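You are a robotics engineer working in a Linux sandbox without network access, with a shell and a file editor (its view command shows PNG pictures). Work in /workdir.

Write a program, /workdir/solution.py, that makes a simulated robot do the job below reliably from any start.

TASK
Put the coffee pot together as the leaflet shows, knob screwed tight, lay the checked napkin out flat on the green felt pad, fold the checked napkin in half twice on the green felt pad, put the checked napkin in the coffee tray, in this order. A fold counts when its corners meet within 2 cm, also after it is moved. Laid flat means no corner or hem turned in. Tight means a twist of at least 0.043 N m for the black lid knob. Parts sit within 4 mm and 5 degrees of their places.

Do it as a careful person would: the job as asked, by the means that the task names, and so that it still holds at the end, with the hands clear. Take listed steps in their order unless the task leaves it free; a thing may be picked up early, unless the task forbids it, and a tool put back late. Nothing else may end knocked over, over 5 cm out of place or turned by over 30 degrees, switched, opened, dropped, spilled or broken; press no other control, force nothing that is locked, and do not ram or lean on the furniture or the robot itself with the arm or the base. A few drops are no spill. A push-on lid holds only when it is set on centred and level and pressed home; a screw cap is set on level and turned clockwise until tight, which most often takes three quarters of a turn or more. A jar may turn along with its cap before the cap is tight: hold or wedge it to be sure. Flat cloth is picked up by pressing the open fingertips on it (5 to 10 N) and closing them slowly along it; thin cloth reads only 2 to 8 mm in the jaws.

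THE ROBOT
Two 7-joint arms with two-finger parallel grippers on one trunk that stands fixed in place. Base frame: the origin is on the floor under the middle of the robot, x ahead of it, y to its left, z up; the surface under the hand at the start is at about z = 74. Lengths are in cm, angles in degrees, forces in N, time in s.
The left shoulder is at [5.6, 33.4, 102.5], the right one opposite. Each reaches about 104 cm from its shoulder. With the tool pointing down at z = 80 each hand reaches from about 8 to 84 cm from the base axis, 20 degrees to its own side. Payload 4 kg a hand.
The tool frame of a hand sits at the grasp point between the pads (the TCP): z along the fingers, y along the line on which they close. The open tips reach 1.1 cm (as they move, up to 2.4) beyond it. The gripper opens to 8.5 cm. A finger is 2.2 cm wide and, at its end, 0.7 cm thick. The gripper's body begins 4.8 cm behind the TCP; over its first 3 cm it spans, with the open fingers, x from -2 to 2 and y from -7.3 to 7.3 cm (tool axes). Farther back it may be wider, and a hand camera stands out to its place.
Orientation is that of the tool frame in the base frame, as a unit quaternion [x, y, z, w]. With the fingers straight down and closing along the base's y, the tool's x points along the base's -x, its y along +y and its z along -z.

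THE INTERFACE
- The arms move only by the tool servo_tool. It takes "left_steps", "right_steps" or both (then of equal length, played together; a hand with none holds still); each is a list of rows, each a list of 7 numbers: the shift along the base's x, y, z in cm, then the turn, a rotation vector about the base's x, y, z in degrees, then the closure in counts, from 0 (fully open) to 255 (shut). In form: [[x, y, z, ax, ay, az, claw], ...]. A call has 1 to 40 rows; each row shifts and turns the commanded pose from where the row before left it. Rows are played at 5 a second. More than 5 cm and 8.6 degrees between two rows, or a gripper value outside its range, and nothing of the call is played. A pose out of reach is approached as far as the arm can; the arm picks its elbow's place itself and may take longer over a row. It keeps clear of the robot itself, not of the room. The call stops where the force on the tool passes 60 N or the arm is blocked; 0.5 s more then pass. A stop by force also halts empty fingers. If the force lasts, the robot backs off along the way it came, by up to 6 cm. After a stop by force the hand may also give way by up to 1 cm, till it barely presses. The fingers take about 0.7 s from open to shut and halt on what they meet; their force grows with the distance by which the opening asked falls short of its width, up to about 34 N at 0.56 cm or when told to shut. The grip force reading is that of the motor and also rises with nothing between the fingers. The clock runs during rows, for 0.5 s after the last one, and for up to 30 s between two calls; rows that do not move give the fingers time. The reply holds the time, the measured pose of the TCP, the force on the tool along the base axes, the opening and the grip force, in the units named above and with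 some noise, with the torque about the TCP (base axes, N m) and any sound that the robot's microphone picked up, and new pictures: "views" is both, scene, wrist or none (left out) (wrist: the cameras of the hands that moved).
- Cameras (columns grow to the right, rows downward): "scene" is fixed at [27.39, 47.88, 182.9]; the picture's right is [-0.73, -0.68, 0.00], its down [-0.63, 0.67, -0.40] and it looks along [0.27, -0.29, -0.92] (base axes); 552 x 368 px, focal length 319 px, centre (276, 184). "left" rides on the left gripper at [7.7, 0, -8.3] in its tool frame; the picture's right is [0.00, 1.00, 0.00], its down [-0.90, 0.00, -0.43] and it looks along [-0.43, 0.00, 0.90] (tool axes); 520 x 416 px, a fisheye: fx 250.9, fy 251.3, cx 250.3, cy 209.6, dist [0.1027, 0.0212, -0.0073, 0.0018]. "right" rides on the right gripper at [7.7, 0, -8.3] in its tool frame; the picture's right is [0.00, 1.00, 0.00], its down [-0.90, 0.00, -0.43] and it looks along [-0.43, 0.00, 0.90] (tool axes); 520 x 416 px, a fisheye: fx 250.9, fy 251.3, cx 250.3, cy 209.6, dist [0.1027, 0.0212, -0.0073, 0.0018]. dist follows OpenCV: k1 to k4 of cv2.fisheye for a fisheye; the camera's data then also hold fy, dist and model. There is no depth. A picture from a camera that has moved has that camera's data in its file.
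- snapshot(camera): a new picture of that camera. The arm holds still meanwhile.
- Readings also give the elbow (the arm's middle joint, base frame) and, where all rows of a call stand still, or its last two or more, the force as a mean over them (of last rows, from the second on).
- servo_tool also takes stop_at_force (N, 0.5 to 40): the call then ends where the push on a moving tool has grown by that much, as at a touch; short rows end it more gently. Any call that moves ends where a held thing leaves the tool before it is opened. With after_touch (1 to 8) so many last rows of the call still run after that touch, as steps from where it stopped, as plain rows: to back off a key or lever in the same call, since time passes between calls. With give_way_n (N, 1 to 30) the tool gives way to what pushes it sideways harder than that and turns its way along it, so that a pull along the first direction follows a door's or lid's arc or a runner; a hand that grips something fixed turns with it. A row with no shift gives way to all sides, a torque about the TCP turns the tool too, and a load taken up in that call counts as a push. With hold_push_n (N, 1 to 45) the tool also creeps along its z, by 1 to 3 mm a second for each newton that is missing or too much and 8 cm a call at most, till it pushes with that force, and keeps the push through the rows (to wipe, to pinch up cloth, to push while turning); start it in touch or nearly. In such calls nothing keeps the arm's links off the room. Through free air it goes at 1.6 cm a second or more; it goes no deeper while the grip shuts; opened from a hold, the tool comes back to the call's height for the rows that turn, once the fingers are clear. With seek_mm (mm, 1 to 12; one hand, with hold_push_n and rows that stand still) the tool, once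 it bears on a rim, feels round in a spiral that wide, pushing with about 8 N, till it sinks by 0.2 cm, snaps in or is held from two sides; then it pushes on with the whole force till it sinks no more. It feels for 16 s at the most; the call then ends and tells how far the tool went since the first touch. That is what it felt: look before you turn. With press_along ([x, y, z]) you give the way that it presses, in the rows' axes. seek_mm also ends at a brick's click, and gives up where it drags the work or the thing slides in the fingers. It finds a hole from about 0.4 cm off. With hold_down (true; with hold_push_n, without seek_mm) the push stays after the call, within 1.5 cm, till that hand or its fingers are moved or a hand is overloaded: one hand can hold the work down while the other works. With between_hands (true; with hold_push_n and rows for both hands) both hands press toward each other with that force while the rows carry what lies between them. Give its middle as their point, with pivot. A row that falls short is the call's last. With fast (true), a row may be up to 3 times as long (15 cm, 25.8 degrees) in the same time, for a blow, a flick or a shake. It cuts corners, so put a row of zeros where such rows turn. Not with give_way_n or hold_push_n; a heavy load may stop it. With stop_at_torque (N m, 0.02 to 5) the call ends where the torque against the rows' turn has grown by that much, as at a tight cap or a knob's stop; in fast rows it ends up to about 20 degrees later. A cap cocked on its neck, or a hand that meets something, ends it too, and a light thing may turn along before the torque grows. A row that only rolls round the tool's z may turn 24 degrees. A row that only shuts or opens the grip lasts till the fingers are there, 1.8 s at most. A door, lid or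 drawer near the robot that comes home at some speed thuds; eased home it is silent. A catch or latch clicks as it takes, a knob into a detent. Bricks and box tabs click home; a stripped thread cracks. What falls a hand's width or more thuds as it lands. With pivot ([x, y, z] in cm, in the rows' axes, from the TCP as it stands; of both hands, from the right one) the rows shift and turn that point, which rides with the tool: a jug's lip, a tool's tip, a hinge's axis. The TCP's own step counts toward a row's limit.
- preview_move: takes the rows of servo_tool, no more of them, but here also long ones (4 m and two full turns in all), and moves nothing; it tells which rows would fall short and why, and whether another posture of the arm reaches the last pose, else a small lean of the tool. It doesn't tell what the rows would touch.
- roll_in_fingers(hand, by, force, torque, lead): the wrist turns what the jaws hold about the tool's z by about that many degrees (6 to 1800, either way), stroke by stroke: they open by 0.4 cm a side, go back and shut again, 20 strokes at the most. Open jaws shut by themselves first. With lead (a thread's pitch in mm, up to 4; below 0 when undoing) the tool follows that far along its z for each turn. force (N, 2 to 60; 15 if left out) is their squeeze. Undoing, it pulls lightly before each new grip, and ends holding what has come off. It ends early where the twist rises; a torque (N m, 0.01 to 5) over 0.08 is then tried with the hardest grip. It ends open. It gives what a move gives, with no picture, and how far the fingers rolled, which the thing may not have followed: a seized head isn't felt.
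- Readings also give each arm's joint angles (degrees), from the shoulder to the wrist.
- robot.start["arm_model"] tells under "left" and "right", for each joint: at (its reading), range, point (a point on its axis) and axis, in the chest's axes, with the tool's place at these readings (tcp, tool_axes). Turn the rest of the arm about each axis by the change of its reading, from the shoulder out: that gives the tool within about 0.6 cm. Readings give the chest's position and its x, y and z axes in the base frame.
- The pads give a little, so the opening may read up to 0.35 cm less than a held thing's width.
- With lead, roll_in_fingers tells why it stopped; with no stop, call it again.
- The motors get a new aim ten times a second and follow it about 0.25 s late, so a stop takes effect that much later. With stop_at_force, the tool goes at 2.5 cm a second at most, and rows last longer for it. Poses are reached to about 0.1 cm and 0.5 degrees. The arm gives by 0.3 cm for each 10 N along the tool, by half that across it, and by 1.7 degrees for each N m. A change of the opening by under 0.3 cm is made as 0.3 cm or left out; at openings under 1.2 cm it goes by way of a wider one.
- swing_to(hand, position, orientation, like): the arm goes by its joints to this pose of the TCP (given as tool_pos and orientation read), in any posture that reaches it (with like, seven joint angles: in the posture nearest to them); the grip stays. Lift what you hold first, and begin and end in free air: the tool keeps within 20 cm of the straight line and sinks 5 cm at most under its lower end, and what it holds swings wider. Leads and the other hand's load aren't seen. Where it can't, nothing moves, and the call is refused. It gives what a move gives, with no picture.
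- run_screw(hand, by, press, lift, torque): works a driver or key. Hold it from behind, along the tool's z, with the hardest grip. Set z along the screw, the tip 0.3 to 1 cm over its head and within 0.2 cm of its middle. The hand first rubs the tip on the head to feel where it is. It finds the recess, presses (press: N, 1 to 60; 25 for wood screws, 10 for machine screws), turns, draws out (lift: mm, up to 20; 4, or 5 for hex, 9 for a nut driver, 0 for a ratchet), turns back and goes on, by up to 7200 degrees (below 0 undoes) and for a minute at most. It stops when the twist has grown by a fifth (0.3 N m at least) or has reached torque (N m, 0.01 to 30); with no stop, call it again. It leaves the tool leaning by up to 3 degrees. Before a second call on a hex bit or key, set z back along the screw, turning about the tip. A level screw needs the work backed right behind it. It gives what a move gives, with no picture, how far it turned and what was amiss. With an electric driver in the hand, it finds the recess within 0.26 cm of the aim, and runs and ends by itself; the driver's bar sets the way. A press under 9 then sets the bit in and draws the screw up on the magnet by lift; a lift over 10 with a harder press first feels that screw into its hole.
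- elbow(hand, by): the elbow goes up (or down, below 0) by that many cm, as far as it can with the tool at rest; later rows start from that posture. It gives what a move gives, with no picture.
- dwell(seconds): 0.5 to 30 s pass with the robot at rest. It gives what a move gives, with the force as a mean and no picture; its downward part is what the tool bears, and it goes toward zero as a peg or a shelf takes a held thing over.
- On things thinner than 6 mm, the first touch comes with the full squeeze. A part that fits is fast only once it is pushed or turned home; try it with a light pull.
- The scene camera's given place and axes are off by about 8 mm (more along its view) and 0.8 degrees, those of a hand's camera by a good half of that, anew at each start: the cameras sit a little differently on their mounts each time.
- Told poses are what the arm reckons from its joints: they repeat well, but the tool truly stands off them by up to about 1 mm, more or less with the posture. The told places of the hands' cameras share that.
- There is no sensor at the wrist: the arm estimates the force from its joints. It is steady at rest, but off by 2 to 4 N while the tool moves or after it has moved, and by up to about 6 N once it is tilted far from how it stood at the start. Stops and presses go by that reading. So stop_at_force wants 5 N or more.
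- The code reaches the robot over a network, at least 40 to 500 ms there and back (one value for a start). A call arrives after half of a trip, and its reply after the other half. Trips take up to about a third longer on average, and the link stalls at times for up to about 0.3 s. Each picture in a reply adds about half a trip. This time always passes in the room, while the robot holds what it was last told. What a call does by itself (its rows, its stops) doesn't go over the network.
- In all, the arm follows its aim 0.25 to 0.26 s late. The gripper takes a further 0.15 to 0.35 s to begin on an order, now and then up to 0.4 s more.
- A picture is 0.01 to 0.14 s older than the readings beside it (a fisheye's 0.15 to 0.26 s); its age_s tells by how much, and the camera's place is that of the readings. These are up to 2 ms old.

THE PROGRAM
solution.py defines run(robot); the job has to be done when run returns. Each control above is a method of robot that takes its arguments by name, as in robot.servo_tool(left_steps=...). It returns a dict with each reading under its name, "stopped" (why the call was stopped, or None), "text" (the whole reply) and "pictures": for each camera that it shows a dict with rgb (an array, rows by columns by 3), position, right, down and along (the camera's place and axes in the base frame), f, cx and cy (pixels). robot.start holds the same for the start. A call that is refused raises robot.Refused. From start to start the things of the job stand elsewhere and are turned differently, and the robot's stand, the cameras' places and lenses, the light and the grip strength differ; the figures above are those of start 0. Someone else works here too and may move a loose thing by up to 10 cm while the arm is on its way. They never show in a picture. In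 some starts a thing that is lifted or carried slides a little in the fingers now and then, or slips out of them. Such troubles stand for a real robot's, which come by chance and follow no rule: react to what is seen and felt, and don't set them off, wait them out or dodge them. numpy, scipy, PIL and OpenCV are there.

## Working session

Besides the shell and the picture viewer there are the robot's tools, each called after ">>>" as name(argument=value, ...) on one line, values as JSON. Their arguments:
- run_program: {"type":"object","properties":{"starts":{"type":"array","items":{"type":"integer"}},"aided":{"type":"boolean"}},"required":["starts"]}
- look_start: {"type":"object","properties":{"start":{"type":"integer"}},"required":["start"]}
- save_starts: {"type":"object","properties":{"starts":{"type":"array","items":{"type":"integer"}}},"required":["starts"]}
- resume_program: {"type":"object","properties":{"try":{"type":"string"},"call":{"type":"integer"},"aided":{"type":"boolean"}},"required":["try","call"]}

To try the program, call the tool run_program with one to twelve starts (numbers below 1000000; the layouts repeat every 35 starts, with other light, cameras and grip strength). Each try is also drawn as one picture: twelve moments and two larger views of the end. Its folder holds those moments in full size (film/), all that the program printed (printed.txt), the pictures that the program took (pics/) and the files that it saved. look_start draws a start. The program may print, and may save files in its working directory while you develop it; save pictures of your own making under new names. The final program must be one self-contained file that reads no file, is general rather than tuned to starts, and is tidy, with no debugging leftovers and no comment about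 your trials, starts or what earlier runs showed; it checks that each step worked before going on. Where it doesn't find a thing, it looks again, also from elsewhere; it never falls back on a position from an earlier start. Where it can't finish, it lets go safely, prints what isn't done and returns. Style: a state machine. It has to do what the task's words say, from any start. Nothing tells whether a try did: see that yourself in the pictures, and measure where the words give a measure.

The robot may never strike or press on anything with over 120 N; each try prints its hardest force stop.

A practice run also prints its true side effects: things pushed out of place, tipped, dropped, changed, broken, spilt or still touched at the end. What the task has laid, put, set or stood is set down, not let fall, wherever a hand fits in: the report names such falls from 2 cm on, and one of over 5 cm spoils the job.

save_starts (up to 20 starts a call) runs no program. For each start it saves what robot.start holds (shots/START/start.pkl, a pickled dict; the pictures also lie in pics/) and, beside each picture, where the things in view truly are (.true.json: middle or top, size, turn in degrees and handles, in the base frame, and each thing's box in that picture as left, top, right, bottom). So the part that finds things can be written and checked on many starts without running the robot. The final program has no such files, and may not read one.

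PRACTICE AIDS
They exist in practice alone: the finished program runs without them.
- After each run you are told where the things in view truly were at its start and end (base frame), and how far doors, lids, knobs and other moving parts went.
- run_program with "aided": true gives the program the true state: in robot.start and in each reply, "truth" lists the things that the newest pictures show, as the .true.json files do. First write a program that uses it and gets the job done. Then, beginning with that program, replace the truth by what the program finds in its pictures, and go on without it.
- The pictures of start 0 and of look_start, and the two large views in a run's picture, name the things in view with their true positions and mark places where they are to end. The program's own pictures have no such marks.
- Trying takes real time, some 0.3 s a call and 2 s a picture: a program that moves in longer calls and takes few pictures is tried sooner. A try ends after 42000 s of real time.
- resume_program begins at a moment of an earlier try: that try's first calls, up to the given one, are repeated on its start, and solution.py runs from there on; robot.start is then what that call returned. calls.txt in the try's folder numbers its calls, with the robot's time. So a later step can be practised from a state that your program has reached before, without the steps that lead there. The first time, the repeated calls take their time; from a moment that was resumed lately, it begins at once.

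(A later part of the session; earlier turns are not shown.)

```bash
cd /workdir; cat src/n_cloth.py; cat src/f_cloth.py
```

```text
# ---------------------------------------------------------------- handling the napkin

# A pinch of cloth: the middle between the fingertips, the bearing along which they close, their opening, the roll
# that sets the finger behind that bearing a little lower, and how far the wrist is to turn afterward.
Nip = namedtuple("Nip", "place across gap roll rotation", defaults=(0.0, 0.0))


def fingertips_at(point, axes, gap):
    """The goal that has the middle between the fingertips over the point, and their edges at its height."""
    return Goal(point - tip_length(gap) * axes[:, 2] + np.abs(axes[2, :2]) @ [1.1, 0.5] * UP, axes, gap)


def holds_cloth(arm):
    return arm.asked_gap == SHUT and 0.05 < arm.gap < 1.5


class ClothWork(Machine):
    """The moves that the machines which handle the napkin share."""

    def __init__(self, rig):
        super().__init__(rig)
        self.pad = rig.room.pad
        self.lookouts = itertools.cycle([self.pad.centre, self.room.tray.centre, *self.pad.place([(-5, -32), (-8, 20)])])

    def ease(self, arm, goal):
        """How well a goal suits the arm; below zero it is out of reach or too near something."""
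        camera = (goal.pos + WRIST_AND_CAMERA @ goal.axes.T)[:, 2].min() - PAD_TOP
        return min(arm.slack(goal), self.room.clearance(arm.outline(goal)) - 1.0, camera - 1.0, 2.0)

    def holding_goal(self, arm, tips, yaw, lean=(0, 0)):
        """The goal with the fingertips there that suits the arm, and leans as nearly as it can by lean."""
        changes = [np.zeros(2)] + [tilt * heading(way) for tilt in (12, 24, 36, 48) for way in range(0, 360, 45)]
        goals = [(norm(change), fingertips_at(tips, attitude(yaw, lean + change), SHUT)) for change in changes]
        return max(goals, key=lambda option: self.ease(arm, option[1]) - option[0] / 30)[1]

    def hover(self, goals):
        for arm in sorted(goals, key=lambda arm: norm(arm.pos[:2] - self.pad.centre)):
            self.rig.travel(arm, arm.within_reach(goals[arm]._replace(pos=goals[arm].pos + 6 * UP)))

    def check_hold(self, arms):
        if not all(map(holds_cloth, arms)):
            raise Trouble("the fingers do not hold the cloth")

    def bear(self, paths, **options):
        """Carries the cloth along {arm: goals}. Cloth that settles in the jaws stops the robot, so it sets out again."""
        for _ in range(4):
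            stopped = self.rig.move(paths, **options)
            if not stopped:
                return
            if max(norm(arm.force) for arm in paths) > 12:
                break
            paths = {arm: path[int(np.argmin([norm(goal.pos - arm.pos) for goal in path])):] for arm, path in paths.items()}
            paths = {arm: path[-min(map(len, paths.values())):] for arm, path in paths.items()}
        raise Trouble(stopped)

    def release(self, arms):
        """Opens the fingers, with the lower one staying where it is, and draws them back."""
        paths = {}
        for arm in arms:
            opened = arm.pos + 1.3 * arm.axes[2, 1] * arm.axes[:, 1]
            clear = opened - 4.5 * arm.axes[:, 2]
            paths[arm] = [arm.within_reach(Goal(pos, arm.axes, 2.8)) for pos in [opened] * 4 + [clear, clear + 3 * UP]]
        self.bear(paths, step=1.0)

    def shove(self, poses, touches, gap=SHUT, yaw=0):
        """Slides the cloth through the poses (x, y, yaw), pressing lightly at {arm: place on the cloth}."""
        frames = [Rectangle(pose[:2], pose[2], None) for ends in itertools.pairwise(poses) for pose in np.linspace(*ends, 4)]
        paths = {arm: [fingertips_at(at(frame.place(touch), PAD_TOP + 0.25), attitude(frame.yaw + yaw), gap) for frame in frames]
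                 for arm, touch in touches.items()}
        self.hover({arm: path[0] for arm, path in paths.items()})
        self.rig.move({arm: [Goal(path[0].pos + UP), path[0]] for arm, path in paths.items()})
        self.rig.move({arm: [path[0]] * 2 + path for arm, path in paths.items()}, step=1.0, hold_push_n=7)
        self.rig.move({arm: [Goal(arm.pos + 5 * UP)] for arm in paths})

    def view_napkin(self):
        self.park(self.rig.left)
        lean = np.interp(self.room.napkin[0], [64, 88], [8, 30])
        return self.rig.look(self.rig.right, viewpoint(at(self.room.napkin - [4, 0], PAD_TOP), 42, 0, (lean, 0)))

    def look_at_cloth(self):
        """Looks where the napkin is expected, and from there on until all of it is in the picture."""
        for _ in range(4):
            view = self.view_napkin()
            try:
                cloth = Cloth(view, self.room.napkin, self.room)
            except Trouble:
                self.room.napkin = next(self.lookouts)
                continue
            astray, self.room.napkin = norm(cloth.centre - self.room.napkin), cloth.centre
            if astray < (15 if cloth.whole else 4):
                return cloth
        raise Trouble("the napkin is not in sight")

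    def abandon(self):
        """Sets down whatever cloth is still held before it lets go."""
        holders = [arm for arm in self.rig.arms if holds_cloth(arm) and arm.pos[2] > PAD_TOP + 8]
        for height in range(5, 25, 3) if holders else ():
            onto_table = max(self.pad.centre[0] - 8 - min(arm.pos[0] for arm in holders), 0)
            goals = {arm: arm.goal._replace(pos=at(arm.pos[:2] + [onto_table, 0], PAD_TOP + height)) for arm in holders}
            if all(self.ease(arm, goal) > 0 for arm, goal in goals.items()):
                self.rig.move({arm: [goal] for arm, goal in goals.items()}, step=2)
                break
        super().abandon()

    def recover(self):
        self.abandon()
        for arm in self.rig.arms:
            self.park(arm)
        return self.begin


class Spreading(ClothWork):
    """Lifts the napkin by ever better points and lays it out again, until it lies flat on the pad."""

    patience = 36

    def __init__(self, rig):
        super().__init__(rig)
        self.home = self.pad.place([-1, -1.2])
        self.cloth = self.shape = self.plan = None
        self.misses = self.strokes = 0
        self.areas = []
        self.chance = np.random.default_rng(0)

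    def nip_at(self, tip):
        """A pinch of the very tip, with one finger beside the cloth; after a miss, askew or with both fingers on it."""
        inside, skew, gap, roll = ((1.6, 0, 4.6, 2.5), (1.5, 25, 5, 2), (1.5, -25, 5, 2), (4, 45, 4, 0))[self.misses % 4]
        return Nip(tip.place + inside * heading(tip.inward + skew * (roll > 0)), tip.inward + skew, gap, roll)

    def worth(self, one, other):
        """How good two tips are to lift the napkin by: best are the two ends of one hem."""
        span = other.place - one.place
        beside = np.mean((self.cloth.cells - one.place) @ heading(bearing(span) + 90) > 0)
        beside = min(beside, 1 - beside)
        if not 17 < norm(span) < 38 or beside > 0.3:
            return -np.inf
        corners = np.clip((np.array([one.likeness, other.likeness]) - 0.3) / 0.45, 0, 1)
        one_hem = corners.min() * (abs(one.stripes - other.stripes) == 1)
        return (corners.sum() + 0.5 * one_hem - 1.5 * beside + min(norm(span), 30) / 30 + 0.3 * abs(unit(span)[1])
                - (one.place[0] + other.place[0]) / 400 + 0.2 * max(self.misses - 1, 0) * self.chance.normal())

    def pinch_options(self, arm, nip):
        """(merit, goal) for each way in which the arm can make the nip."""
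        ground = min(self.room.ground(nip.place + out * heading(nip.across)) for out in (-2.5, 2.5))
        for yaw, tilt in itertools.product((nip.across - 90, nip.across + 90), range(-36, 37, 12)):
            lean = tilt * heading(nip.across - 90) + nip.roll * heading(nip.across)
            goal = fingertips_at(at(nip.place, ground + 0.05), attitude(yaw, lean), nip.gap)
            ease = min(arm.slack(goal._replace(pos=goal.pos + 3 * UP)), self.ease(arm, goal))
            wound = abs(arm.unwound(yaw, nip.place) + nip.rotation + 15 * arm.side)
            if ease > 0:
                yield ease - abs(tilt) / 6 - max(wound - 100, 0) / 15, goal

    def plan_pinch(self, nips):
        """The easiest {arm: goal} for the pinches {arm: nip}; None if there is none."""
        plans = []
        for choice in itertools.product(*(self.pinch_options(arm, nip) for arm, nip in nips.items())):
            merits, goals = zip(*choice)
            plans.append((sum(merits), dict(zip(nips, goals))))
        return next((goals for _, goals in sorted(plans, key=lambda plan: -plan[0]) if room_between(goals) > 1), None)

    def plan_lay(self, one, other):
        """The pinches of two tips, and how far each hand then turns for the napkin to trail toward the robot."""
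        for left, right in sorted(((one, other), (other, one)), key=lambda pair: -pair[0].place[1]):
            swing = wrap(90 - bearing(left.place - right.place))
            turned_over = (self.cloth.centre - right.place) @ heading(-swing) > 0
            nips = {self.rig.left: self.nip_at(left), self.rig.right: self.nip_at(right)}
            rotations = {arm: swing - turned_over * np.clip(2 * wrap(nip.across + swing), -80, 80) for arm, nip in nips.items()}
            nips = {arm: nip._replace(rotation=rotations[arm]) for arm, nip in nips.items()}
            if abs(swing) < 115 and (goals := self.plan_pinch(nips)):
                note("plan", swing, turned_over)
                return goals, rotations
        return None

    def pinch(self, goals):
        """Presses the open fingertips on the cloth at {arm: goal}, shuts them slowly and lifts a little."""
        self.misses += 1
        self.hover(goals)
        self.rig.move({arm: [goal._replace(pos=goal.pos + UP), goal] for arm, goal in goals.items()})
        for share in (0.35, 0.0):
            rows = {arm: [[0.0, 0.0, -0.001 * bool(k), 0.0, 0.0, 0.0, counts(np.interp(k, [0, 5], [arm.gap, share * goal.gap]))]
                          for k in range(8)] for arm, goal in goals.items()}
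            self.rig.play(rows, hold_push_n=7)
        self.bear({arm: [Goal(goal.pos + 3 * UP)] for arm, goal in goals.items()}, step=1.5)
        note("pinched", [arm.gap for arm in goals], "variant", self.misses - 1)
        self.check_hold(goals)

    # The states.

    def begin(self):
        return self.assess

    def assess(self):
        self.cloth = cloth = self.look_at_cloth()
        self.shape = shape = cloth.quadrangle()
        note("CLOTH area", cloth.area, "open", TRUTH.get("checked napkin", {}).get("lies_open"), shape.hems, shape.missing, shape.waviness, TRUTH.get("checked napkin", {}).get("own_corners"))
        if np.abs(shape.hems - SIDE).max() < 1.5 and shape.waviness < 1.6 and shape.missing.max() < 3.5:
            astray = norm(shape.centre - self.home) > 1 or abs(shape.yaw) > 2
            if abs(shape.yaw) > 5 or (astray and self.pad.beyond(shape.corners).max() > -1.3):
                return self.square_up
            if shape.missing.max() < (0.8 + 0.1 * self.visits["smooth"] if self.strokes else CURLED) and shape.waviness < 1.0:
                return None
            if shape.missing.max() >= CURLED and self.strokes < 2:
                return self.smooth
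        self.strokes = 0
        self.areas.append(cloth.area)
        stuck = len(self.areas) > 3 and max(self.areas[-3:]) < min(self.areas[-4] + 40, 0.7 * SIDE ** 2)
        if cloth.area > 0.31 * SIDE ** 2 and not stuck:
            pairs = [(self.worth(*pair), pair) for pair in itertools.combinations(cloth.tips(), 2)]
            for worth, pair in sorted(pairs, key=lambda option: -option[0]):
                self.plan = np.isfinite(worth) and self.plan_lay(*pair)
                if self.plan:
                    note("PAIR", min(t.likeness for t in pair) > .55, *pair)
                    return self.lay_by_two
        self.areas.clear()
        return self.lay_by_one

    def lay_by_one(self):
        """Hangs the napkin from one tip, which undoes its tangles, and draws it out along the pad."""
        arm, middle = self.rig.right, self.cloth.centre
        tips = sorted(self.cloth.tips(), key=lambda tip: -max(tip.likeness, 0.5) + (self.misses > 1) * self.chance.normal())
        nips = [self.nip_at(tip)._replace(rotation=wrap(-90 - tip.inward, 180)) for tip in tips]
        inner = sorted(self.cloth.cells[::len(self.cloth.cells) // 40 + 1], key=lambda place: norm(place - middle))
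        for nip in nips + [Nip(place, bearing(arm.outward(place)) + 90, 5) for place in inner]:
            if goals := self.plan_pinch({arm: nip}):
                break
        else:
            raise Trouble("no part of the napkin is within reach")
        note("ONE", Tip(nip.place - 1.6 * heading(nip.across), float(nip.across), 0.0, 0))
        self.pinch(goals)
        yaw = yaw_and_lean(arm.axes)[0] + nip.rotation
        end = at(self.pad.centre + [-3, 14], PAD_TOP + 1)
        way = [at(nip.place, PAD_TOP + 36), end + [0, -45, 46], end + [0, -22, 23], end]
        self.bear({arm: [self.holding_goal(arm, point, yaw) for point in way[:2]]}, rest=3)
        self.check_hold([arm])
        self.bear({arm: [self.holding_goal(arm, point, yaw) for point in way[2:]]}, step=3.5)
        self.release([arm])
        self.misses = 0
        self.room.napkin = end[:2] + [0, -18]
        return self.assess

    def lay_by_two(self):
        """Hangs the napkin from two tips, pulls it taut, and draws it onto the pad over the table's edge."""
        def abreast(*stations):
            middle = self.pad.centre + [0, min(14.7 - width / 2, -0.7)]
            return {arm: [self.holding_goal(arm, at(middle + [x, arm.side * width / 2], PAD_TOP + z), yaws[arm])
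                          for x, z in stations] for arm in goals}

        rig, (goals, rotations) = self.rig, self.plan
        self.pinch(goals)
        self.room.napkin = self.pad.centre
        yaws = {arm: arm.unwound(yaw_and_lean(arm.axes)[0], arm.pos) for arm in goals}
        between = (rig.left.pos + rig.right.pos) / 2
        width = max(norm(rig.left.fingertips - rig.right.fingertips) - 2, 17)
        self.bear({arm: [arm.within_reach(Goal(at(0.95 * arm.pos + 0.05 * between, PAD_TOP + 14), arm.axes))] for arm in goals})
        self.check_hold(goals)
        yaws = {arm: np.clip(yaw + rotations[arm] + 15 * arm.side, -135, 135) - 15 * arm.side for arm, yaw in yaws.items()}
        self.bear(abreast((-8, 37)), rest=2)
        self.check_hold(goals)
        rig.move({rig.right: [Goal(rig.right.pos + [0, width - 42, 0])]}, step=0.4, stop_at_force=7)
        width = min(norm(rig.left.fingertips - rig.right.fingertips) - 0.6, 35)
        note("STRETCH", width + 0.6, rig.left.force, rig.right.force)
        self.check_hold(goals)
        self.bear(abreast((TABLE_EDGE - 4, 36), (TABLE_EDGE - 4, 19)), step=3, rest=3)
        self.bear(abreast((-8, 7), (3, 4), (8, 2.5), (13.5, 1)), step=2.5)
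        self.release(goals)
        self.misses = 0
        return self.assess

    def square_up(self):
        """Presses lightly with both hands, and so slides the napkin straight and to the middle of the pad."""
        self.shove([[*self.shape.centre, self.shape.yaw], [*self.home, self.pad.yaw]],
                   {arm: [0, 10 * arm.side] for arm in self.rig.arms})
        self.room.napkin = self.pad.centre
        return self.assess

    def smooth(self):
        """Strokes the curled corners out toward their tips, just high enough not to drag the cloth."""
        for arm, ends in ((self.rig.left, (2, 3)), (self.rig.right, (0, 1))):
            for corner in (self.shape.corners[k] for k in ends if self.shape.missing[k] >= CURLED):
                self.park(self.rig.other(arm))
                inward = unit(self.shape.centre - corner)
                goal = self.holding_goal(arm, at(corner, PAD_TOP), wrap(bearing(inward) + 90, 180))
                path = [goal._replace(pos=goal.pos + at(inside * inward, height))
                        for inside, height in ((7, 1.5), (7, 0.35), (3, 0.35), (0, 0.25), (-1.5, 0.25), (-1.5, 3))]
                self.hover({arm: path[1]})
                self.rig.move({arm: path}, step=1.2)
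        self.strokes += 1
        return self.assess


# ---------------------------------------------------------------- seeing the napkin

SIDE, CHECK, STRIPE = 31.2, 3.9, 1.1
CURLED = 0.6  # so much of a corner's tip is missing from the outline where it does not lie flat
HALO = 0.25  # by which the light cloth outshines the dark felt around it

# A point of the outline: the bearing from it into the cloth, how much it looks like a corner of the napkin
# (0 to 1), and how many of that corner's two hems are striped.
Tip = namedtuple("Tip", "place inward likeness stripes")


class Quadrangle(namedtuple("Quadrangle", "corners hems missing waviness")):
    """Corners, anticlockwise from the near right one; side lengths; how much of each corner's tip is not
    seen; and how far the outline strays from the sides."""

    @property
    def centre(self):
        return self.corners.mean(0)

    @property
    def middles(self):
        return (self.corners + np.roll(self.corners, -1, 0)) / 2

    @property
    def yaw(self):
        return float(wrap(bearing(np.roll(self.corners, -1, 0) - self.corners), 90).mean())


def cloth_mask(chart, rgb, seen, on_pad):
    """The cells that hang together with the napkin's red stripes and are neither felt nor wood."""
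    rgb = chart.blur(rgb, 0.12)
    red, light = redness(rgb), lightness(rgb)
    stripes = seen & (red - chart.blur(red, 0.9) > 0.012) & (red > np.median(red[seen & ~on_pad]) + 0.03)
    stripes &= largest(chart.depth(~stripes) < 1.7)
    if stripes.sum() * chart.cell ** 2 < 12:
        return np.zeros_like(seen)
    away = chart.depth(~stripes)
    felt = on_pad & (greenness(rgb) > 0.5 * np.percentile(np.r_[greenness(rgb)[on_pad & seen], 0.2], 90))
    labels = np.full(seen.shape, cv2.GC_PR_BGD, np.uint8)
    labels[chart.depth(away < 2.2) > 1.9] = cv2.GC_PR_FGD
    labels[chart.depth(away < 2.0) > 2.6] = cv2.GC_FGD
    labels[(away > 5.5) | felt | ~seen] = cv2.GC_BGD
    features = np.clip(np.stack([60 * light - 150, 110 + 600 * yellowness(rgb), 110 + 400 * red], -1), 0, 255)
    cv2.grabCut(features.astype(np.uint8), labels, None, None, None, 3, cv2.GC_INIT_WITH_MASK)
    on_wood = (labels % 2 == 1) & ((away < 1) | (light > np.percentile(light[stripes], 20) - 0.2))
    mask = np.where(on_pad, seen & ~felt & (away < 5.5), on_wood)
    return ndimage.binary_fill_holes(largest(chart.blur(mask, 0.22) > 0.5))


class Cloth:
    """The napkin as one picture shows it from above."""

    def __init__(self, view, centre, room):
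        self.view = view
        self.chart = chart = Chart(centre, 34, 0.15)
        rgb, seen = view.colours(at(chart.xy, PAD_TOP + 0.1))
        self.mask = self.pick_out(rgb, seen, room)
        if not self.mask.any():
            raise Trouble("the napkin is not in sight")
        self.red = redness(rgb)
        self.cells = chart.xy[self.mask]
        self.area, self.centre = len(self.cells) * chart.cell ** 2, self.cells.mean(0)
        self.outline = chart.xy[self.mask & (chart.depth(self.mask) < 1.2 * chart.cell)]
        self.whole = chart.read(chart.depth(seen), self.outline).min() > 0.5

    def pick_out(self, rgb, seen, room):
        chart, pad = self.chart, room.pad
        x, y = np.moveaxis(chart.xy - pad.centre, -1, 0)
        table = (x > -pad.size[0] / 2 - 2) & ((x < 24) | (y < -14))
        clear = (np.abs(room.tray.beyond(chart.xy)) > 1.2) & (chart.depth(chart.blur(blueness(rgb), 0.4) < 0.2) > 1.0)
        return cloth_mask(chart, rgb, seen & table & clear, pad.beyond(chart.xy) < -0.3)

    def tips(self):
        """The points of the outline, sharpest first."""
        reach = 3.0
        disc = norm(Chart((0, 0), reach, self.chart.cell).xy) < reach
        angles = 360 * self.chart.read(cv2.filter2D(self.mask.astype(np.float32), -1, disc / disc.sum()), self.outline)
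        tips = []
        while angles.min() < 155:
            place = self.outline[np.argmin(angles)]
            tips.append(self.match_corner(place, bearing(self.cells[norm(self.cells - place) < 5.5].mean(0) - place)))
            angles[norm(self.outline - place) < 3.5] = 360
        return tips

    def match_corner(self, place, inward):
        """Lays the pattern of each of the napkin's corners, with its two hems, over this point of the outline."""
        cell, before, size, play = 0.25, 4, 42, 12
        along = (np.arange(size) - before + 0.5) * cell
        u, v = np.meshgrid(along, along, indexing="ij")
        body = (np.minimum(u, v) > 0.2) & (u + v > 3)
        hems = np.sign(np.minimum(u, v)) * (np.abs(np.abs(np.minimum(u, v)) - 0.65) < 0.35) * (u + v > 3)
        lines = [(along % CHECK < STRIPE) if striped else (along % CHECK > CHECK - STRIPE) for striped in (0, 1)]
        wide = (np.moveaxis(np.indices((size + play + 6,) * 2), 0, -1) - before - play + 0.5) * cell
        red = np.where(self.mask, np.clip(self.red, *np.percentile(self.red[self.mask], [20, 95])),
                       np.median(self.red[self.mask]))
        best = Tip(place, float(inward), 0.0, 0)
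        for angle in inward + np.arange(-24, 25, 3):
            points = place + wide @ heading(np.array([angle - 45, angle + 45]))
            edges = cv2.matchTemplate(self.chart.read(self.mask, points), np.float32(hems / (hems > 0).sum()), cv2.TM_CCORR)
            patch = self.chart.read(red, points)
            for first, second in itertools.product((0, 1), (0, 1)):
                pattern = np.float32(lines[first][:, None] + 1.0) * np.float32(lines[second] + 1.0)
                match = cv2.matchTemplate(patch, pattern, cv2.TM_CCOEFF_NORMED, mask=body.astype(np.uint8))
                likeness = float((np.nan_to_num(match, posinf=0) * np.maximum(edges, 0)).max())
                if likeness > best.likeness:
                    best = best._replace(likeness=likeness, stripes=first + second)
        return best

    def quadrangle(self):
        """Where the outline's four sides meet if they are drawn on straight, and how the outline departs from them."""
        corners = Rectangle.around(self.outline).corners
        for band in (3.5, 1.5, 0.8):
            corners = np.array([self.meeting_point(corners[k], corners[[k - 1, (k + 1) % 4]], band) for k in range(4)])
        hems = np.roll(corners, -1, 0) - corners
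        offsets = self.outline[:, None] - corners
        off_hem = np.abs(np.einsum("nkd,kd->nk", offsets, heading(bearing(hems) + 90))).min(1)
        between = norm(offsets).min(1) > 4.5
        corners += np.sqrt(2) * HALO * unit(corners.mean(0) - corners)
        return Quadrangle(corners, norm(hems) - 2 * HALO, norm(offsets).min(0), off_hem[between].max(initial=0))

    def meeting_point(self, corner, neighbours, band):
        normals, levels = [], []
        for span in neighbours - corner:
            axes = heading(bearing(span) + np.array([0, 90]))
            along, aside = ((self.outline - corner) @ axes.T).T
            near = (along > 0.11 * norm(span)) & (along < 5 + 0.3 * norm(span)) & (np.abs(aside) < band)
            if near.sum() < 12:
                return corner
            slope, offset = np.linalg.lstsq(np.vander(along[near], 2), aside[near])[0]
            normals.append(axes[1] - slope * axes[0])
            levels.append(normals[-1] @ corner + offset)
        return np.linalg.lstsq(normals, levels)[0]


class StowedCloth(Cloth):
    """So much of the napkin as lies within the tray, where all else is yellow wood."""

    def pick_out(self, rgb, seen, room):
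        through_rim = self.view.on_plane(self.view.project(at(self.chart.xy, TRAY_FLOOR)), TRAY_RIM)
        inside = room.tray.beyond(through_rim) < -0.1
        yellow = self.chart.blur(yellowness(rgb), 0.12)
        pale = seen & inside & (yellow < np.percentile(yellow[inside], [25, 75]).mean())
        return ndimage.binary_fill_holes(largest(self.chart.blur(pale, 0.15) > 0.5))


def find_again(before, after, place, expected, reach, turned=0.0, half=5.0):
    """Where the cloth around a place has got to in a later view, by its pattern and its hems, and how alike it looks."""
    def pattern(view, frame, size):
        local = Chart((0, 0), size, cell).xy
        red = redness(view.colours(at(frame.place(local), place[2]))[0])
        check = red[np.abs(local).max(-1) < CHECK / 2]
        return np.float32(np.clip((red - check.mean()) / (check.std() + 1e-4), -1.6, 1.6))

    cell, there = 0.1, Rectangle(expected, turned, None)
    match = cv2.matchTemplate(pattern(after, there, half + reach), pattern(before, Rectangle(place[:2], 0, None), half), cv2.TM_CCOEFF_NORMED)
    shift, likeness = Chart((0, 0), reach, cell).peak(match)
    if not turned: note("drift", shift, likeness)
    return there.place(shift * (likeness > 0.4)), likeness
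```

```bash
cd /workdir; cat src/m_job.py
```

```text
# ---------------------------------------------------------------- the state machine

class Machine:
    """Each state is a method that does one step, checks it and returns the next state."""

    patience = 8

    def __init__(self, rig):
        self.rig, self.room = rig, rig.room
        self.visits = Counter()

    def run(self):
        """Runs from the state begin to the end; False where a state has been tried too often."""
        state = self.begin
        while state is not None:
            self.visits[state.__name__] += 1
            if self.visits[state.__name__] > self.patience:
                with contextlib.suppress(Trouble, self.rig.robot.Refused):
                    self.abandon()
                return False
            try:
                state = state()
            except (Trouble, self.rig.robot.Refused) as trouble:
                print("%s: %s" % (state.__name__, trouble))
                state = self.recover
        return True

    def abandon(self):
        for arm in self.rig.arms:
            self.free_hand(arm)

    def raise_hand(self, arm, by):
        self.rig.move({arm: [arm.within_reach(arm.goal._replace(pos=arm.pos + by * UP))]}, step=1.5)

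    def free_hand(self, arm):
        """Opens the fingers a little and draws them back and up."""
        self.rig.grip(arm, min(arm.gap + 1.5, OPEN))
        self.rig.move({arm: [arm.within_reach(arm.goal._replace(pos=arm.pos - 4 * arm.axes[:, 2]))]}, step=1.5)
        self.raise_hand(arm, 5)

    def search_shift(self, state):
        """Nothing at first; then ever other and wider steps aside, for a state that looks for something."""
        return 4 * min(self.visits[state] - 1, 3) * heading(130 * self.visits[state])

    def view_tray(self, near):
        return self.rig.look(self.rig.right, viewpoint(at(near, TABLE), 40, 0, (30, 0)))

    def sight_tray(self, near):
        tray = find_tray(self.view_tray(near), near, self.room.pad)
        self.room.tray = tray or self.room.tray
        return tray

    def rest_goal(self, arm):
        beside = 0.0 if self.room.pad is None else self.room.pad.centre[1]
        return Goal(np.array([48.0, beside + 36 * arm.side, TABLE + 34]), attitude(0, (14, 0)), OPEN)

    def park(self, arm):
        if abs(arm.axes[1, 2]) > 0.5:
            self.raise_hand(arm, max(TABLE + 26 - arm.pos[2], 0))
            self.rig.swing(arm, self.rest_goal(arm))
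        if norm(arm.pos - self.rest_goal(arm).pos) > 2:
            self.rig.travel(arm, self.rest_goal(arm))
        if abs(arm.joints[2]) > 25:
            self.rig.swing(arm, self.rest_goal(arm))


class Bearings(Machine):
    """Finds the pad and calibrates both hand cameras on it."""

    def begin(self):
        for arm in self.rig.arms:
            self.rig.swing(arm, self.rest_goal(arm))
        return self.seek_pad

    def recover(self):
        return self.begin

    def seek_pad(self):
        ahead = np.array([58.0, (0, 15, -15)[(self.visits["seek_pad"] - 1) % 3], TABLE])
        self.room.pad = find_pad(self.rig.look(self.rig.right, viewpoint(ahead, 44)))
        return self.seek_pad if self.room.pad is None else self.calibrate_camera

    def calibrate_camera(self):
        arm = self.rig.left if self.rig.right.mount.any() else self.rig.right
        middle = at(self.room.pad.centre, PAD_TOP)
        views = [self.rig.look(arm, viewpoint(middle + [0, aside * arm.side, 0], distance, yaw * arm.side, lean))
                 for aside, distance, yaw, lean in ((10, 36, 80, (8, 0)), (-10, 36, -70, (8, 0)), (0, 42, 0, (14, 0)))]
        mount, pad, misfit = calibrate(views, find_pad(views[-1]) or self.room.pad)
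        if misfit > 0.1 or np.abs(mount).max() > 3:
            raise Trouble("the pad's edges do not fit")
        arm.mount, self.room.pad, self.room.napkin = mount, pad, pad.place([-5, -28])
        return self.seek_tray if arm is self.rig.right else None

    def seek_tray(self):
        if not self.sight_tray(self.room.pad.centre + [22, -32] + self.search_shift("seek_tray")):
            return self.seek_tray
        self.park(self.rig.right)
        return self.calibrate_camera


class Assembly(Machine):
    """Stacks the parts on the pot in the leaflet's order with the left hand, and screws the knob tight."""

    def __init__(self, rig):
        super().__init__(rig)
        self.arm = rig.left
        self.stack = [POT]
        self.feet = {}
        self.spout = heading(0)
        self.held = self.stance = None
        self.sag = 0.0
        self.set_in = self.threaded = False

    @property
    def part(self):
        return LEAFLET[len(self.stack) - 1]

    @property
    def stack_top(self):
        return TABLE + max(part.seat + part.height for part in self.stack)

    def record(self, part, foot):
        self.feet[part] = foot
        self.room.posts[part.name] = [(foot, part.radius, foot[2] + part.height)]
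        if part is POT:
            self.room.posts[part.name] += [(foot[:2] + out * self.spout, 1.5, foot[2] + part.height)
                                           for out in (-8.7, -6.5, 6.5, 8.7)]

    def holding(self, part):
        return self.arm.asked_gap == SHUT and -0.3 < self.arm.gap - part.grasp.width < 0.5

    def held_pose(self):
        """The held part's foot and axis in the base frame."""
        foot, axis = self.held
        return self.arm.pos + self.arm.axes @ foot, self.arm.axes @ axis

    def note_held(self, foot, axis):
        self.held = (foot - self.arm.pos) @ self.arm.axes, axis @ self.arm.axes

    def carrying_goal(self, foot, yaw):
        """The goal that holds the part upright with its foot there."""
        axes = attitude(yaw)
        axis = axes @ self.held[1]
        axes = turn(unit(np.cross(axis, UP)) * np.degrees(np.arccos(np.clip(axis[2], -1, 1)))) @ axes
        return Goal(foot - axes @ self.held[0], axes, SHUT)

    def carry(self, part, foot, yaw):
        rim = self.held[0] + part.radius * unit(np.cross(at(heading(np.arange(0, 360, 30)), 0), self.held[1]))
        self.rig.travel(self.arm, self.carrying_goal(foot, yaw), rim, (part.name,), step=3)

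    def grasp_goal(self, part):
        """The most upright grasp of the part that the arm reaches with room around the hand."""
        foot, grasp, arm = self.feet[part], part.grasp, self.arm
        options = []
        for swing, side, tilt in itertools.product(range(-140, 141, 20), (1, -1), (0, 8, 16, 24)):
            yaw = bearing(arm.outward(foot)) + swing
            axes = attitude(yaw, tilt * heading(yaw))
            tips = foot + at(side * grasp.radius * heading(yaw + 90), part.height - grasp.depth + tilt / 90)
            goal = Goal(tips - tip_length(grasp.width) * axes[:, 2], axes, grasp.gap)
            room = self.room.clearance(arm.outline(goal), self.beneath(part))
            slack = arm.slack(goal._replace(pos=goal.pos + 4 * UP))
            options.append((min(room, 3) + 5 * min(slack, 0.3) - tilt / 16 - abs(swing) / 200, goal))
        return max(options, key=lambda option: option[0])[1]

    def slanting_approach(self, part):
        """Goals that lead the fingers from aside to the upper end of a part that has fallen over or is hemmed in.

        The hand leans as little as the room allows, both now and when it sets the part down upright.
        """
        (foot, axis, _), grasp, arm = self.stance, part.grasp, self.arm
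        tilt = round(np.degrees(np.arccos(axis[2])))
        below = 0 if grasp.radius else grasp.depth / 2
        ways = [bearing(axis)] if tilt else range(0, 360, 20)
        options = []
        for way, swing, side, lean in itertools.product(ways, (0, 180), (1, -1), range(max(tilt - 65, 0), 66, 5)):
            axes = attitude(way + swing, -lean * heading(way))
            touch = foot + (part.height - below) * axis + at(side * grasp.radius * heading(way + 90), 0.25)
            goals = [Goal(touch + (beyond - tip_length(grasp.width)) * axes[:, 2], axes, grasp.gap)
                     for beyond in (-3.8, grasp.depth - below)]
            room = sum(min(self.room.clearance(arm.outline(goal), [part.name]), 2) for goal in goals)
            goals.insert(0, arm.within_reach(goals[0]._replace(pos=goals[0].pos + part.height * UP)))
            slack = min(map(arm.slack, goals + [arm.within_reach(Goal(touch, attitude(way + swing)))]))
            if (tilt - lean if swing else lean) <= CAMERA_LEAN:
                options.append((room + 5 * min(slack, 0.3) - abs(lean - tilt / 2) / 40 - swing / 500, goals))
        return max(options, key=lambda option: option[0])[1]

    def beneath(self, part):
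        """The names of the part and of those that it stands on."""
        return [other.name for other, foot in self.feet.items() if norm((foot - self.feet[part])[:2]) < 3]

    def sight(self, view, part, blur=0.0):
        """Follows the part if it has moved by more than the view's blur; how far, or None if it is not there."""
        foot = self.feet[part]
        sighting = find_part([view], part, foot, 3, foot[2])
        note("sight", part.name, sighting.foot, sighting.quality)
        if sighting.quality < part.ring.least:
            return None
        if norm(sighting.foot - foot) > blur:
            self.record(part, sighting.foot)
        return norm(sighting.foot - foot)

    def seize(self, part, approach):
        self.rig.go({self.arm: approach}, stop_at_force=10)
        self.rig.grip(self.arm, SHUT)
        if not self.holding(part):
            raise Trouble("the jaws read %.1f cm on the %s" % (self.arm.gap, part.name))

    def take(self, part):
        """Grips the part, unless a look on the way shows that it stands elsewhere."""
        rig, arm = self.rig, self.arm
        goal = self.grasp_goal(part)
        grip = goal.pos - self.feet[part]
        on_table = self.feet[part][2] < TABLE + 1
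        hovers = [Goal(part.height * UP - goal.axes @ [CAMERA_AT[0], 0, 4.5], goal.axes, OPEN),
                  goal._replace(pos=grip + (part.grasp.depth + 0.8) * UP)]
        for hover in hovers:
            hover = arm.within_reach(hover._replace(pos=self.feet[part] + hover.pos))
            if hover.gap == OPEN and (not on_table or self.room.clearance(arm.outline(hover), [part.name]) < 1.5):
                continue
            rig.travel(arm, hover if on_table else hover._replace(pos=hover.pos + 2.5 * UP))
            moved = self.sight(rig.picture(arm), part, 0.45 * (part is KNOB and hover.gap < OPEN)) if on_table else 0
            if moved is None or moved > 0.7:
                raise Trouble("the %s is not where it was" % part.name)
        goal = goal._replace(pos=self.feet[part] + grip)
        self.seize(part, [goal._replace(pos=at(goal.pos, arm.pos[2] - 0.4)), goal])
        across = (self.feet[part] - arm.pos) @ arm.axes[:, 1]
        self.note_held(self.feet[part] + arm.axes[:, 1] * (np.sign(across) * part.grasp.radius - across), UP)
        self.sag = sag_of(rig.picture(arm), part, self.held_pose()[0])
        note("gripped", part.name, arm.gap, "nominal", err(part, self.held_pose()[0] + part.height / 2 * UP, arm), self.sag)

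    def lower(self, *feet):
        """Lowers the held part's foot through these places till it is borne; how far short it stopped."""
        arm = self.arm
        grip = arm.pos - self.held_pose()[0]
        for _ in range(2):
            ahead = [foot for foot in feet[:-1] if foot[2] < self.held_pose()[0][2]] + [feet[-1]]
            self.rig.move({arm: [Goal(foot + grip) for foot in ahead]}, step=0.3, stop_at_force=7)
            if self.held_pose()[0][2] - feet[-1][2] < 0.15:
                break
        return self.held_pose()[0][2] - feet[-1][2]

    def wiggle(self, foot):
        """Lets the held part down from this place of its foot in small circles, in which it finds a narrow fit."""
        start = foot + self.arm.pos - self.held_pose()[0]
        circles = [Goal(start + at(0.25 * heading(45 * k), -k / 48)) for k in range(38)]
        self.rig.move({self.arm: circles}, step=0.4, stop_at_force=12)

    def let_go(self, part):
        foot = self.held_pose()[0]
        self.rig.grip(self.arm, part.grasp.width + 1.4)
        self.held = None
        self.record(part, foot)
        rise = part.grasp.depth + (3.5 if part is TAMPER else 1.5)
        self.raise_hand(self.arm, rise + 0.5)

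    def look_down_on(self, target, closely=False):
        """A look with the fingers higher than all that may stand around, or a closer one where there is room."""
        near, far = (viewpoint(target, distance, bearing(self.arm.outward(target)))
                     for distance in (19, max(23, self.stack_top + 15 - target[2])))
        return self.rig.look(self.arm, near if closely and self.room.clearance(self.arm.outline(near)) > 2 else far)

    # The states.

    def begin(self):
        return self.survey

    def recover(self):
        if self.held is not None and self.holding(self.part):
            return self.set_aside
        self.held = None
        self.free_hand(self.arm)
        if self.threaded:
            return self.screw
        near_stack = POT in self.feet and norm((self.arm.pos - self.feet[POT])[:2]) < 10
        return self.inspect if near_stack else self.survey

    def abandon(self):
        if self.held is not None and self.holding(self.part):
            self.set_aside()
        super().abandon()

    def survey(self):
        """Finds the pot and the loose parts; where one is missing, it looks again, and over the pad as well."""
        again = self.visits["survey"] > 1
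        lookouts = [((-8, 36), (14, 0)), ((10, 38), (25, 0)), ((0, 52), (14, 10))] + [((-4, 8), (14, 0))] * again
        centre = self.room.pad.centre + 4 * again * heading(130 * self.visits["survey"])
        views = [self.rig.look(self.arm, viewpoint(at(centre + offset, TABLE), 40, 0, lean)) for offset, lean in lookouts]
        middle, half = self.room.pad.centre + [1, 38 - 12 * again], (23, 28 + 12 * again)
        found = []
        for part in (POT, LID, CHAMBER, SIEVE, TAMPER, KNOB):
            if part in self.stack[1:]:
                continue
            shown = self.topmost if part is POT else part
            sighting = find_part(views, shown, middle, half, TABLE + shown.seat * (part is POT), found)
            note("survey", part.name, sighting.foot, sighting.quality)
            if sighting.quality < 1.5 * shown.ring.least:
                view = self.look_down_on(sighting.foot + shown.height * UP)
                sighting = find_part([view], shown, sighting.foot, 4, sighting.foot[2])
                note("closer", part.name, sighting.foot, sighting.quality)
            if sighting.quality < shown.ring.least and part is CHAMBER:
                sighting = sighting._replace(foot=find_blue_body(views, middle, half, found))
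            if sighting.quality < shown.ring.least and part not in FIGURES:
                if part in (POT, self.part):
                    return self.survey
                continue
            found.append((part, at(sighting.foot, TABLE if part is POT else self.room.ground(sighting.foot))))
            if part is POT:
                self.spout = spout_line(views, found[0][1])
                self.shift_stack(shown, sighting.foot)
            else:
                self.record(*found[-1])
        return self.measure_pot if len(self.stack) == 1 else self.appraise

    @property
    def topmost(self):
        return max(self.stack, key=lambda part: part.seat + part.height)

    def shift_stack(self, part, foot):
        """Follows the whole stack if one of its parts shows that it has been moved."""
        if POT not in self.feet:
            self.record(POT, foot)
        shift = at(foot - self.feet[part], 0)
        if norm(shift) > 0.6:
            for member in self.stack:
                self.record(member, self.feet[member] + shift)
        return norm(shift) > 0.6

    def measure_pot(self):
        moved = self.sight(self.look_down_on(at(self.feet[POT], self.stack_top)), POT)
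        if moved is None:
            return self.survey
        return self.draw_pot if norm(self.overreach()) > 0.6 else self.appraise

    def overreach(self):
        """The shift of the pot that lets an upright hand work on top of the stack."""
        top = Goal(at(self.feet[POT], TABLE + 26), attitude(0))
        return self.arm.within_reach(top).pos - top.pos

    def draw_pot(self):
        shift = self.overreach()
        self.take(POT)
        start = self.arm.pos + 0.6 * UP
        self.rig.move({self.arm: [Goal(start), Goal(start + shift + 0.5 * unit(shift))]}, step=0.5)
        self.lower(at(self.held_pose()[0], TABLE))
        self.let_go(POT)
        self.record(POT, at(self.feet[POT], TABLE))
        return self.measure_pot

    def appraise(self):
        """Looks whether the next part has fallen over. An upturned knob takes two quarter turns, the first in any direction."""
        part = self.part
        if part not in FIGURES:
            return self.pick if part in self.feet else self.survey
        view = self.look_down_on(self.feet[part] + part.height * UP, part is KNOB)
        foot, axis, quality = self.stance = find_stance(view, part, self.feet[part])
        if axis[2] == 1 and find_part([view], KNOB_HOLE, foot, 0.2, foot[2]).quality > KNOB_HOLE.ring.least:
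            axis = at(unit((foot - self.feet[POT])[:2]), 0)
            self.stance = Sighting(foot + part.height / 2 * (UP - axis), axis, quality)
        if axis[2] < 1 and quality > FIGURES[part].least:
            return self.fetch_out
        return self.survey if self.sight(view, part) is None else self.pick

    def fetch_out(self):
        part, arm = self.part, self.arm
        above, ready, goal = self.slanting_approach(part)
        self.rig.travel(arm, above)
        self.seize(part, [ready, goal])
        self.note_held(*self.stance[:2])
        self.rig.go({arm: [Goal(ready.pos), Goal(above.pos)]}, step=1)
        note("righting", yaw_and_lean(goal.axes), self.arm.gap); shot(self.rig, self.arm, "up")
        return self.set_aside

    def pick(self):
        part, arm, foot = self.part, self.arm, self.feet[self.part]
        on_stack = foot[2] > TABLE + 1
        if not on_stack and self.room.clearance(arm.outline(self.grasp_goal(part)), [part.name]) < 0.5:
            self.stance = Sighting(foot, UP, 1.0)
            return self.fetch_out
        self.take(part)
        self.rig.go({arm: [Goal(arm.pos + (max(self.stack_top - foot[2], 0) * on_stack + 2.5) * UP)]}, step=1)
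        return self.set_aside if on_stack or (part is KNOB and self.held[1][2] > -0.998) else self.offer

    def set_aside(self):
        """Stands the part where there is most room for it and for the hand, to take it afresh."""
        def merit(spot, yaw):
            goal = self.carrying_goal(spot, yaw)
            room, hand_room = (self.room.clearance(points, [self.part.name]) for points in (spot[None], self.arm.outline(goal)))
            return min(room, 3 * hand_room, 3 * self.arm.slack(goal)) - norm(spot) / 20 - abs(yaw) / 100

        spots = at(self.room.pad.centre + list(itertools.product(range(-14, 7, 4), range(26, 51, 4))), TABLE)
        spot, yaw = max(itertools.product(spots, (0, 90, -90)), key=lambda option: merit(*option))
        self.carry(self.part, spot + 2 * UP, yaw)
        self.lower(spot)
        self.let_go(self.part)
        self.record(self.part, spot)
        return self.survey

    def offer(self):
        """Holds the part just short of the stack, where one picture shows both."""
        part, outward = self.part, self.arm.outward(self.feet[POT])
        self.carry(part, at(self.feet[POT][:2] - 8.5 * outward, self.stack_top + 2.5), bearing(outward))
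        if not self.holding(part):
            raise Trouble("the %s has slipped out" % part.name)
        view = self.rig.picture(self.arm)
        below = find_part([view], self.topmost, self.feet[self.topmost], 11, self.feet[self.topmost][2])
        note("below", below.foot - self.feet[self.topmost], below.quality)
        if below.quality < self.topmost.ring.least:
            raise Trouble("the pot is not where it was")
        if self.shift_stack(self.topmost, below.foot):
            return self.set_aside if part is CHAMBER and norm(self.overreach()) > 0.6 else self.offer
        slid = sag_of(view, part, self.held_pose()[0]) - self.sag
        note("slid", slid)
        if slid > 0.3 and part in (CHAMBER, SIEVE):
            self.note_held(self.held_pose()[0] - slid * UP, UP)
        self.record(self.topmost, below.foot if self.topmost is not POT else (below.foot + self.feet[POT]) / 2)
        note("held", part.name, self.arm.gap, "nominal", err(part, self.held_pose()[0] + part.height / 2 * UP, self.arm))
        return self.start_thread if part is KNOB else self.seat

    def seat(self):
        """Enters the mouth below at its middle, and comes to rest on the pot's axis."""
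        part, arm = self.part, self.arm
        mouth = at(self.feet[self.topmost], self.stack_top)
        over = self.carrying_goal(mouth + 2 * UP, bearing(arm.outward(mouth)))
        self.rig.go({arm: [over]}, step=2, rest=1)
        self.lower(mouth + 0.7 * UP, at(mouth, TABLE + part.seat + 1.45))
        if part in (TAMPER, SIEVE) or self.visits["seat"] > 1:
            self.wiggle(at(mouth, self.held_pose()[0][2]))
        short = self.lower(at(mouth, TABLE + part.seat + 0.5), at(self.feet[POT], TABLE + part.seat))
        note("short", short)
        if short > (2.0 if part is TAMPER else 0.45):
            self.rig.move({arm: [over]}, step=1)
            return self.offer if self.visits["seat"] % 2 else self.set_aside
        self.let_go(part)
        self.set_in = True
        return self.inspect

    def inspect(self):
        """Looks whether the part sits in its place, or lies on top of the stack."""
        part = self.part
        view = self.look_down_on(at(self.feet[POT], max(self.stack_top, TABLE + part.seat + part.height)))
        shown = TAMPER_HEAD if part is TAMPER else part
        seated = find_part([view], shown, self.feet[POT], 2, TABLE + part.seat)
        note("inspect", part.name, seated.foot - self.feet[POT], seated.quality, "ERR", err(part, seated.foot + part.height / 2 * UP))
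        play = 0.65 if part in (LID, KNOB) else 0.45
        sits = self.set_in and seated.quality > shown.ring.least and norm((seated.foot - self.feet[POT])[:2]) < play
        if sits and part is TAMPER:
            disc = find_part([view], TAMPER_DISC, seated.foot, 1.5, seated.foot[2])
            sits = disc.quality < TAMPER_DISC.ring.least or norm(disc.foot - seated.foot) < 0.4
        if sits:
            self.record(part, seated.foot)
            self.stack.append(part)
            self.visits.clear()
            self.set_in = False
            return None if part is KNOB else self.appraise
        self.set_in = False
        if self.threaded:
            return self.screw
        atop = find_part([view], part, self.feet[POT], 5, self.stack_top)
        best = max(seated, atop, key=lambda sighting: sighting.quality)
        note("atop", atop.foot - self.feet[POT], atop.quality)
        if best.quality < part.ring.least:
            return self.survey
        self.record(part, best.foot)
        return self.pick

    def twist(self, angle, push):
        """Turns the knob clockwise while pressing, so that friction holds the lid."""
        count = int(angle / 12) + 1
        row = [0.0, 0.0, 0.0, *map(float, self.arm.axes[:, 2] * angle / count), counts(SHUT)]
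        stopped = self.rig.play({self.arm: [[0.0] * 6 + [counts(SHUT)]] * 3 + [row] * count}, hold_push_n=push)
        if stopped:
            raise Trouble(stopped)

    def start_thread(self):
        """Sets the knob on the stud and gives it a first turn; it has caught if the lid then rises with it."""
        rig, arm, lid = self.rig, self.arm, self.feet[LID]
        over = self.carrying_goal(at(lid, self.stack_top + 1.5), bearing(arm.outward(lid)) + STROKE / 2)
        rig.go({arm: [over._replace(pos=at(arm.pos, over.pos[2])), over]}, step=2)
        rig.settle(arm, over)
        short = self.lower(at(lid, TABLE + KNOB.seat + THREAD))
        note("short", short)
        if short > 0.2 or self.visits["start_thread"] > 1:
            rig.play({arm: [[0.0] * 6 + [counts(SHUT)]] * 3}, hold_push_n=6, seek_mm=3)
        self.twist(STROKE, 5)
        low = arm.pos
        rig.settle(arm, Goal(low + 1.7 * UP), step=0.5)
        view = rig.picture(arm)
        stayed, risen = (find_part([view], LID, lid, 0.5, lid[2] + rise).quality for rise in (0, 1.7))
        note("risen", stayed, risen, arm.pos - low)
        if risen < stayed:
            return self.offer
        rig.move({arm: [Goal(low + 0.1 * UP)]}, step=0.3, stop_at_force=10)
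        self.held, self.threaded = None, True
        return self.screw

    def screw(self):
        """Runs the knob down with a turn to spare, then presses harder: the lid slips only above the wanted twist."""
        rig, arm = self.rig, self.arm
        grip = at(self.feet[POT], TABLE + KNOB.seat + KNOB.height - 1.2 + tip_length(KNOB.grasp.width))
        middle, loose = bearing(arm.outward(grip)), KNOB.grasp.width + 1.7
        if norm(arm.pos - grip) > 2:
            rig.travel(arm, Goal(grip + 2.5 * UP, attitude(middle), loose))
        for angle, push in [(STROKE, 5)] * 6 + [(45, 12)] * 2:
            rig.grip(arm, loose)
            rig.move({arm: [Goal(grip + push / 15 * UP, attitude(middle + angle / 2))]})
            rig.settle(arm, Goal(grip))
            rig.grip(arm, SHUT)
            if not self.holding(KNOB):
                self.threaded = False
                raise Trouble("the knob is not on the lid")
            self.twist(angle, push)
        rig.settle(arm, Goal(grip + 0.1 * UP), step=0.3)
        self.note_held(at(grip, TABLE + KNOB.seat), UP)
        self.let_go(KNOB)
        self.set_in = True
        return self.inspect
```

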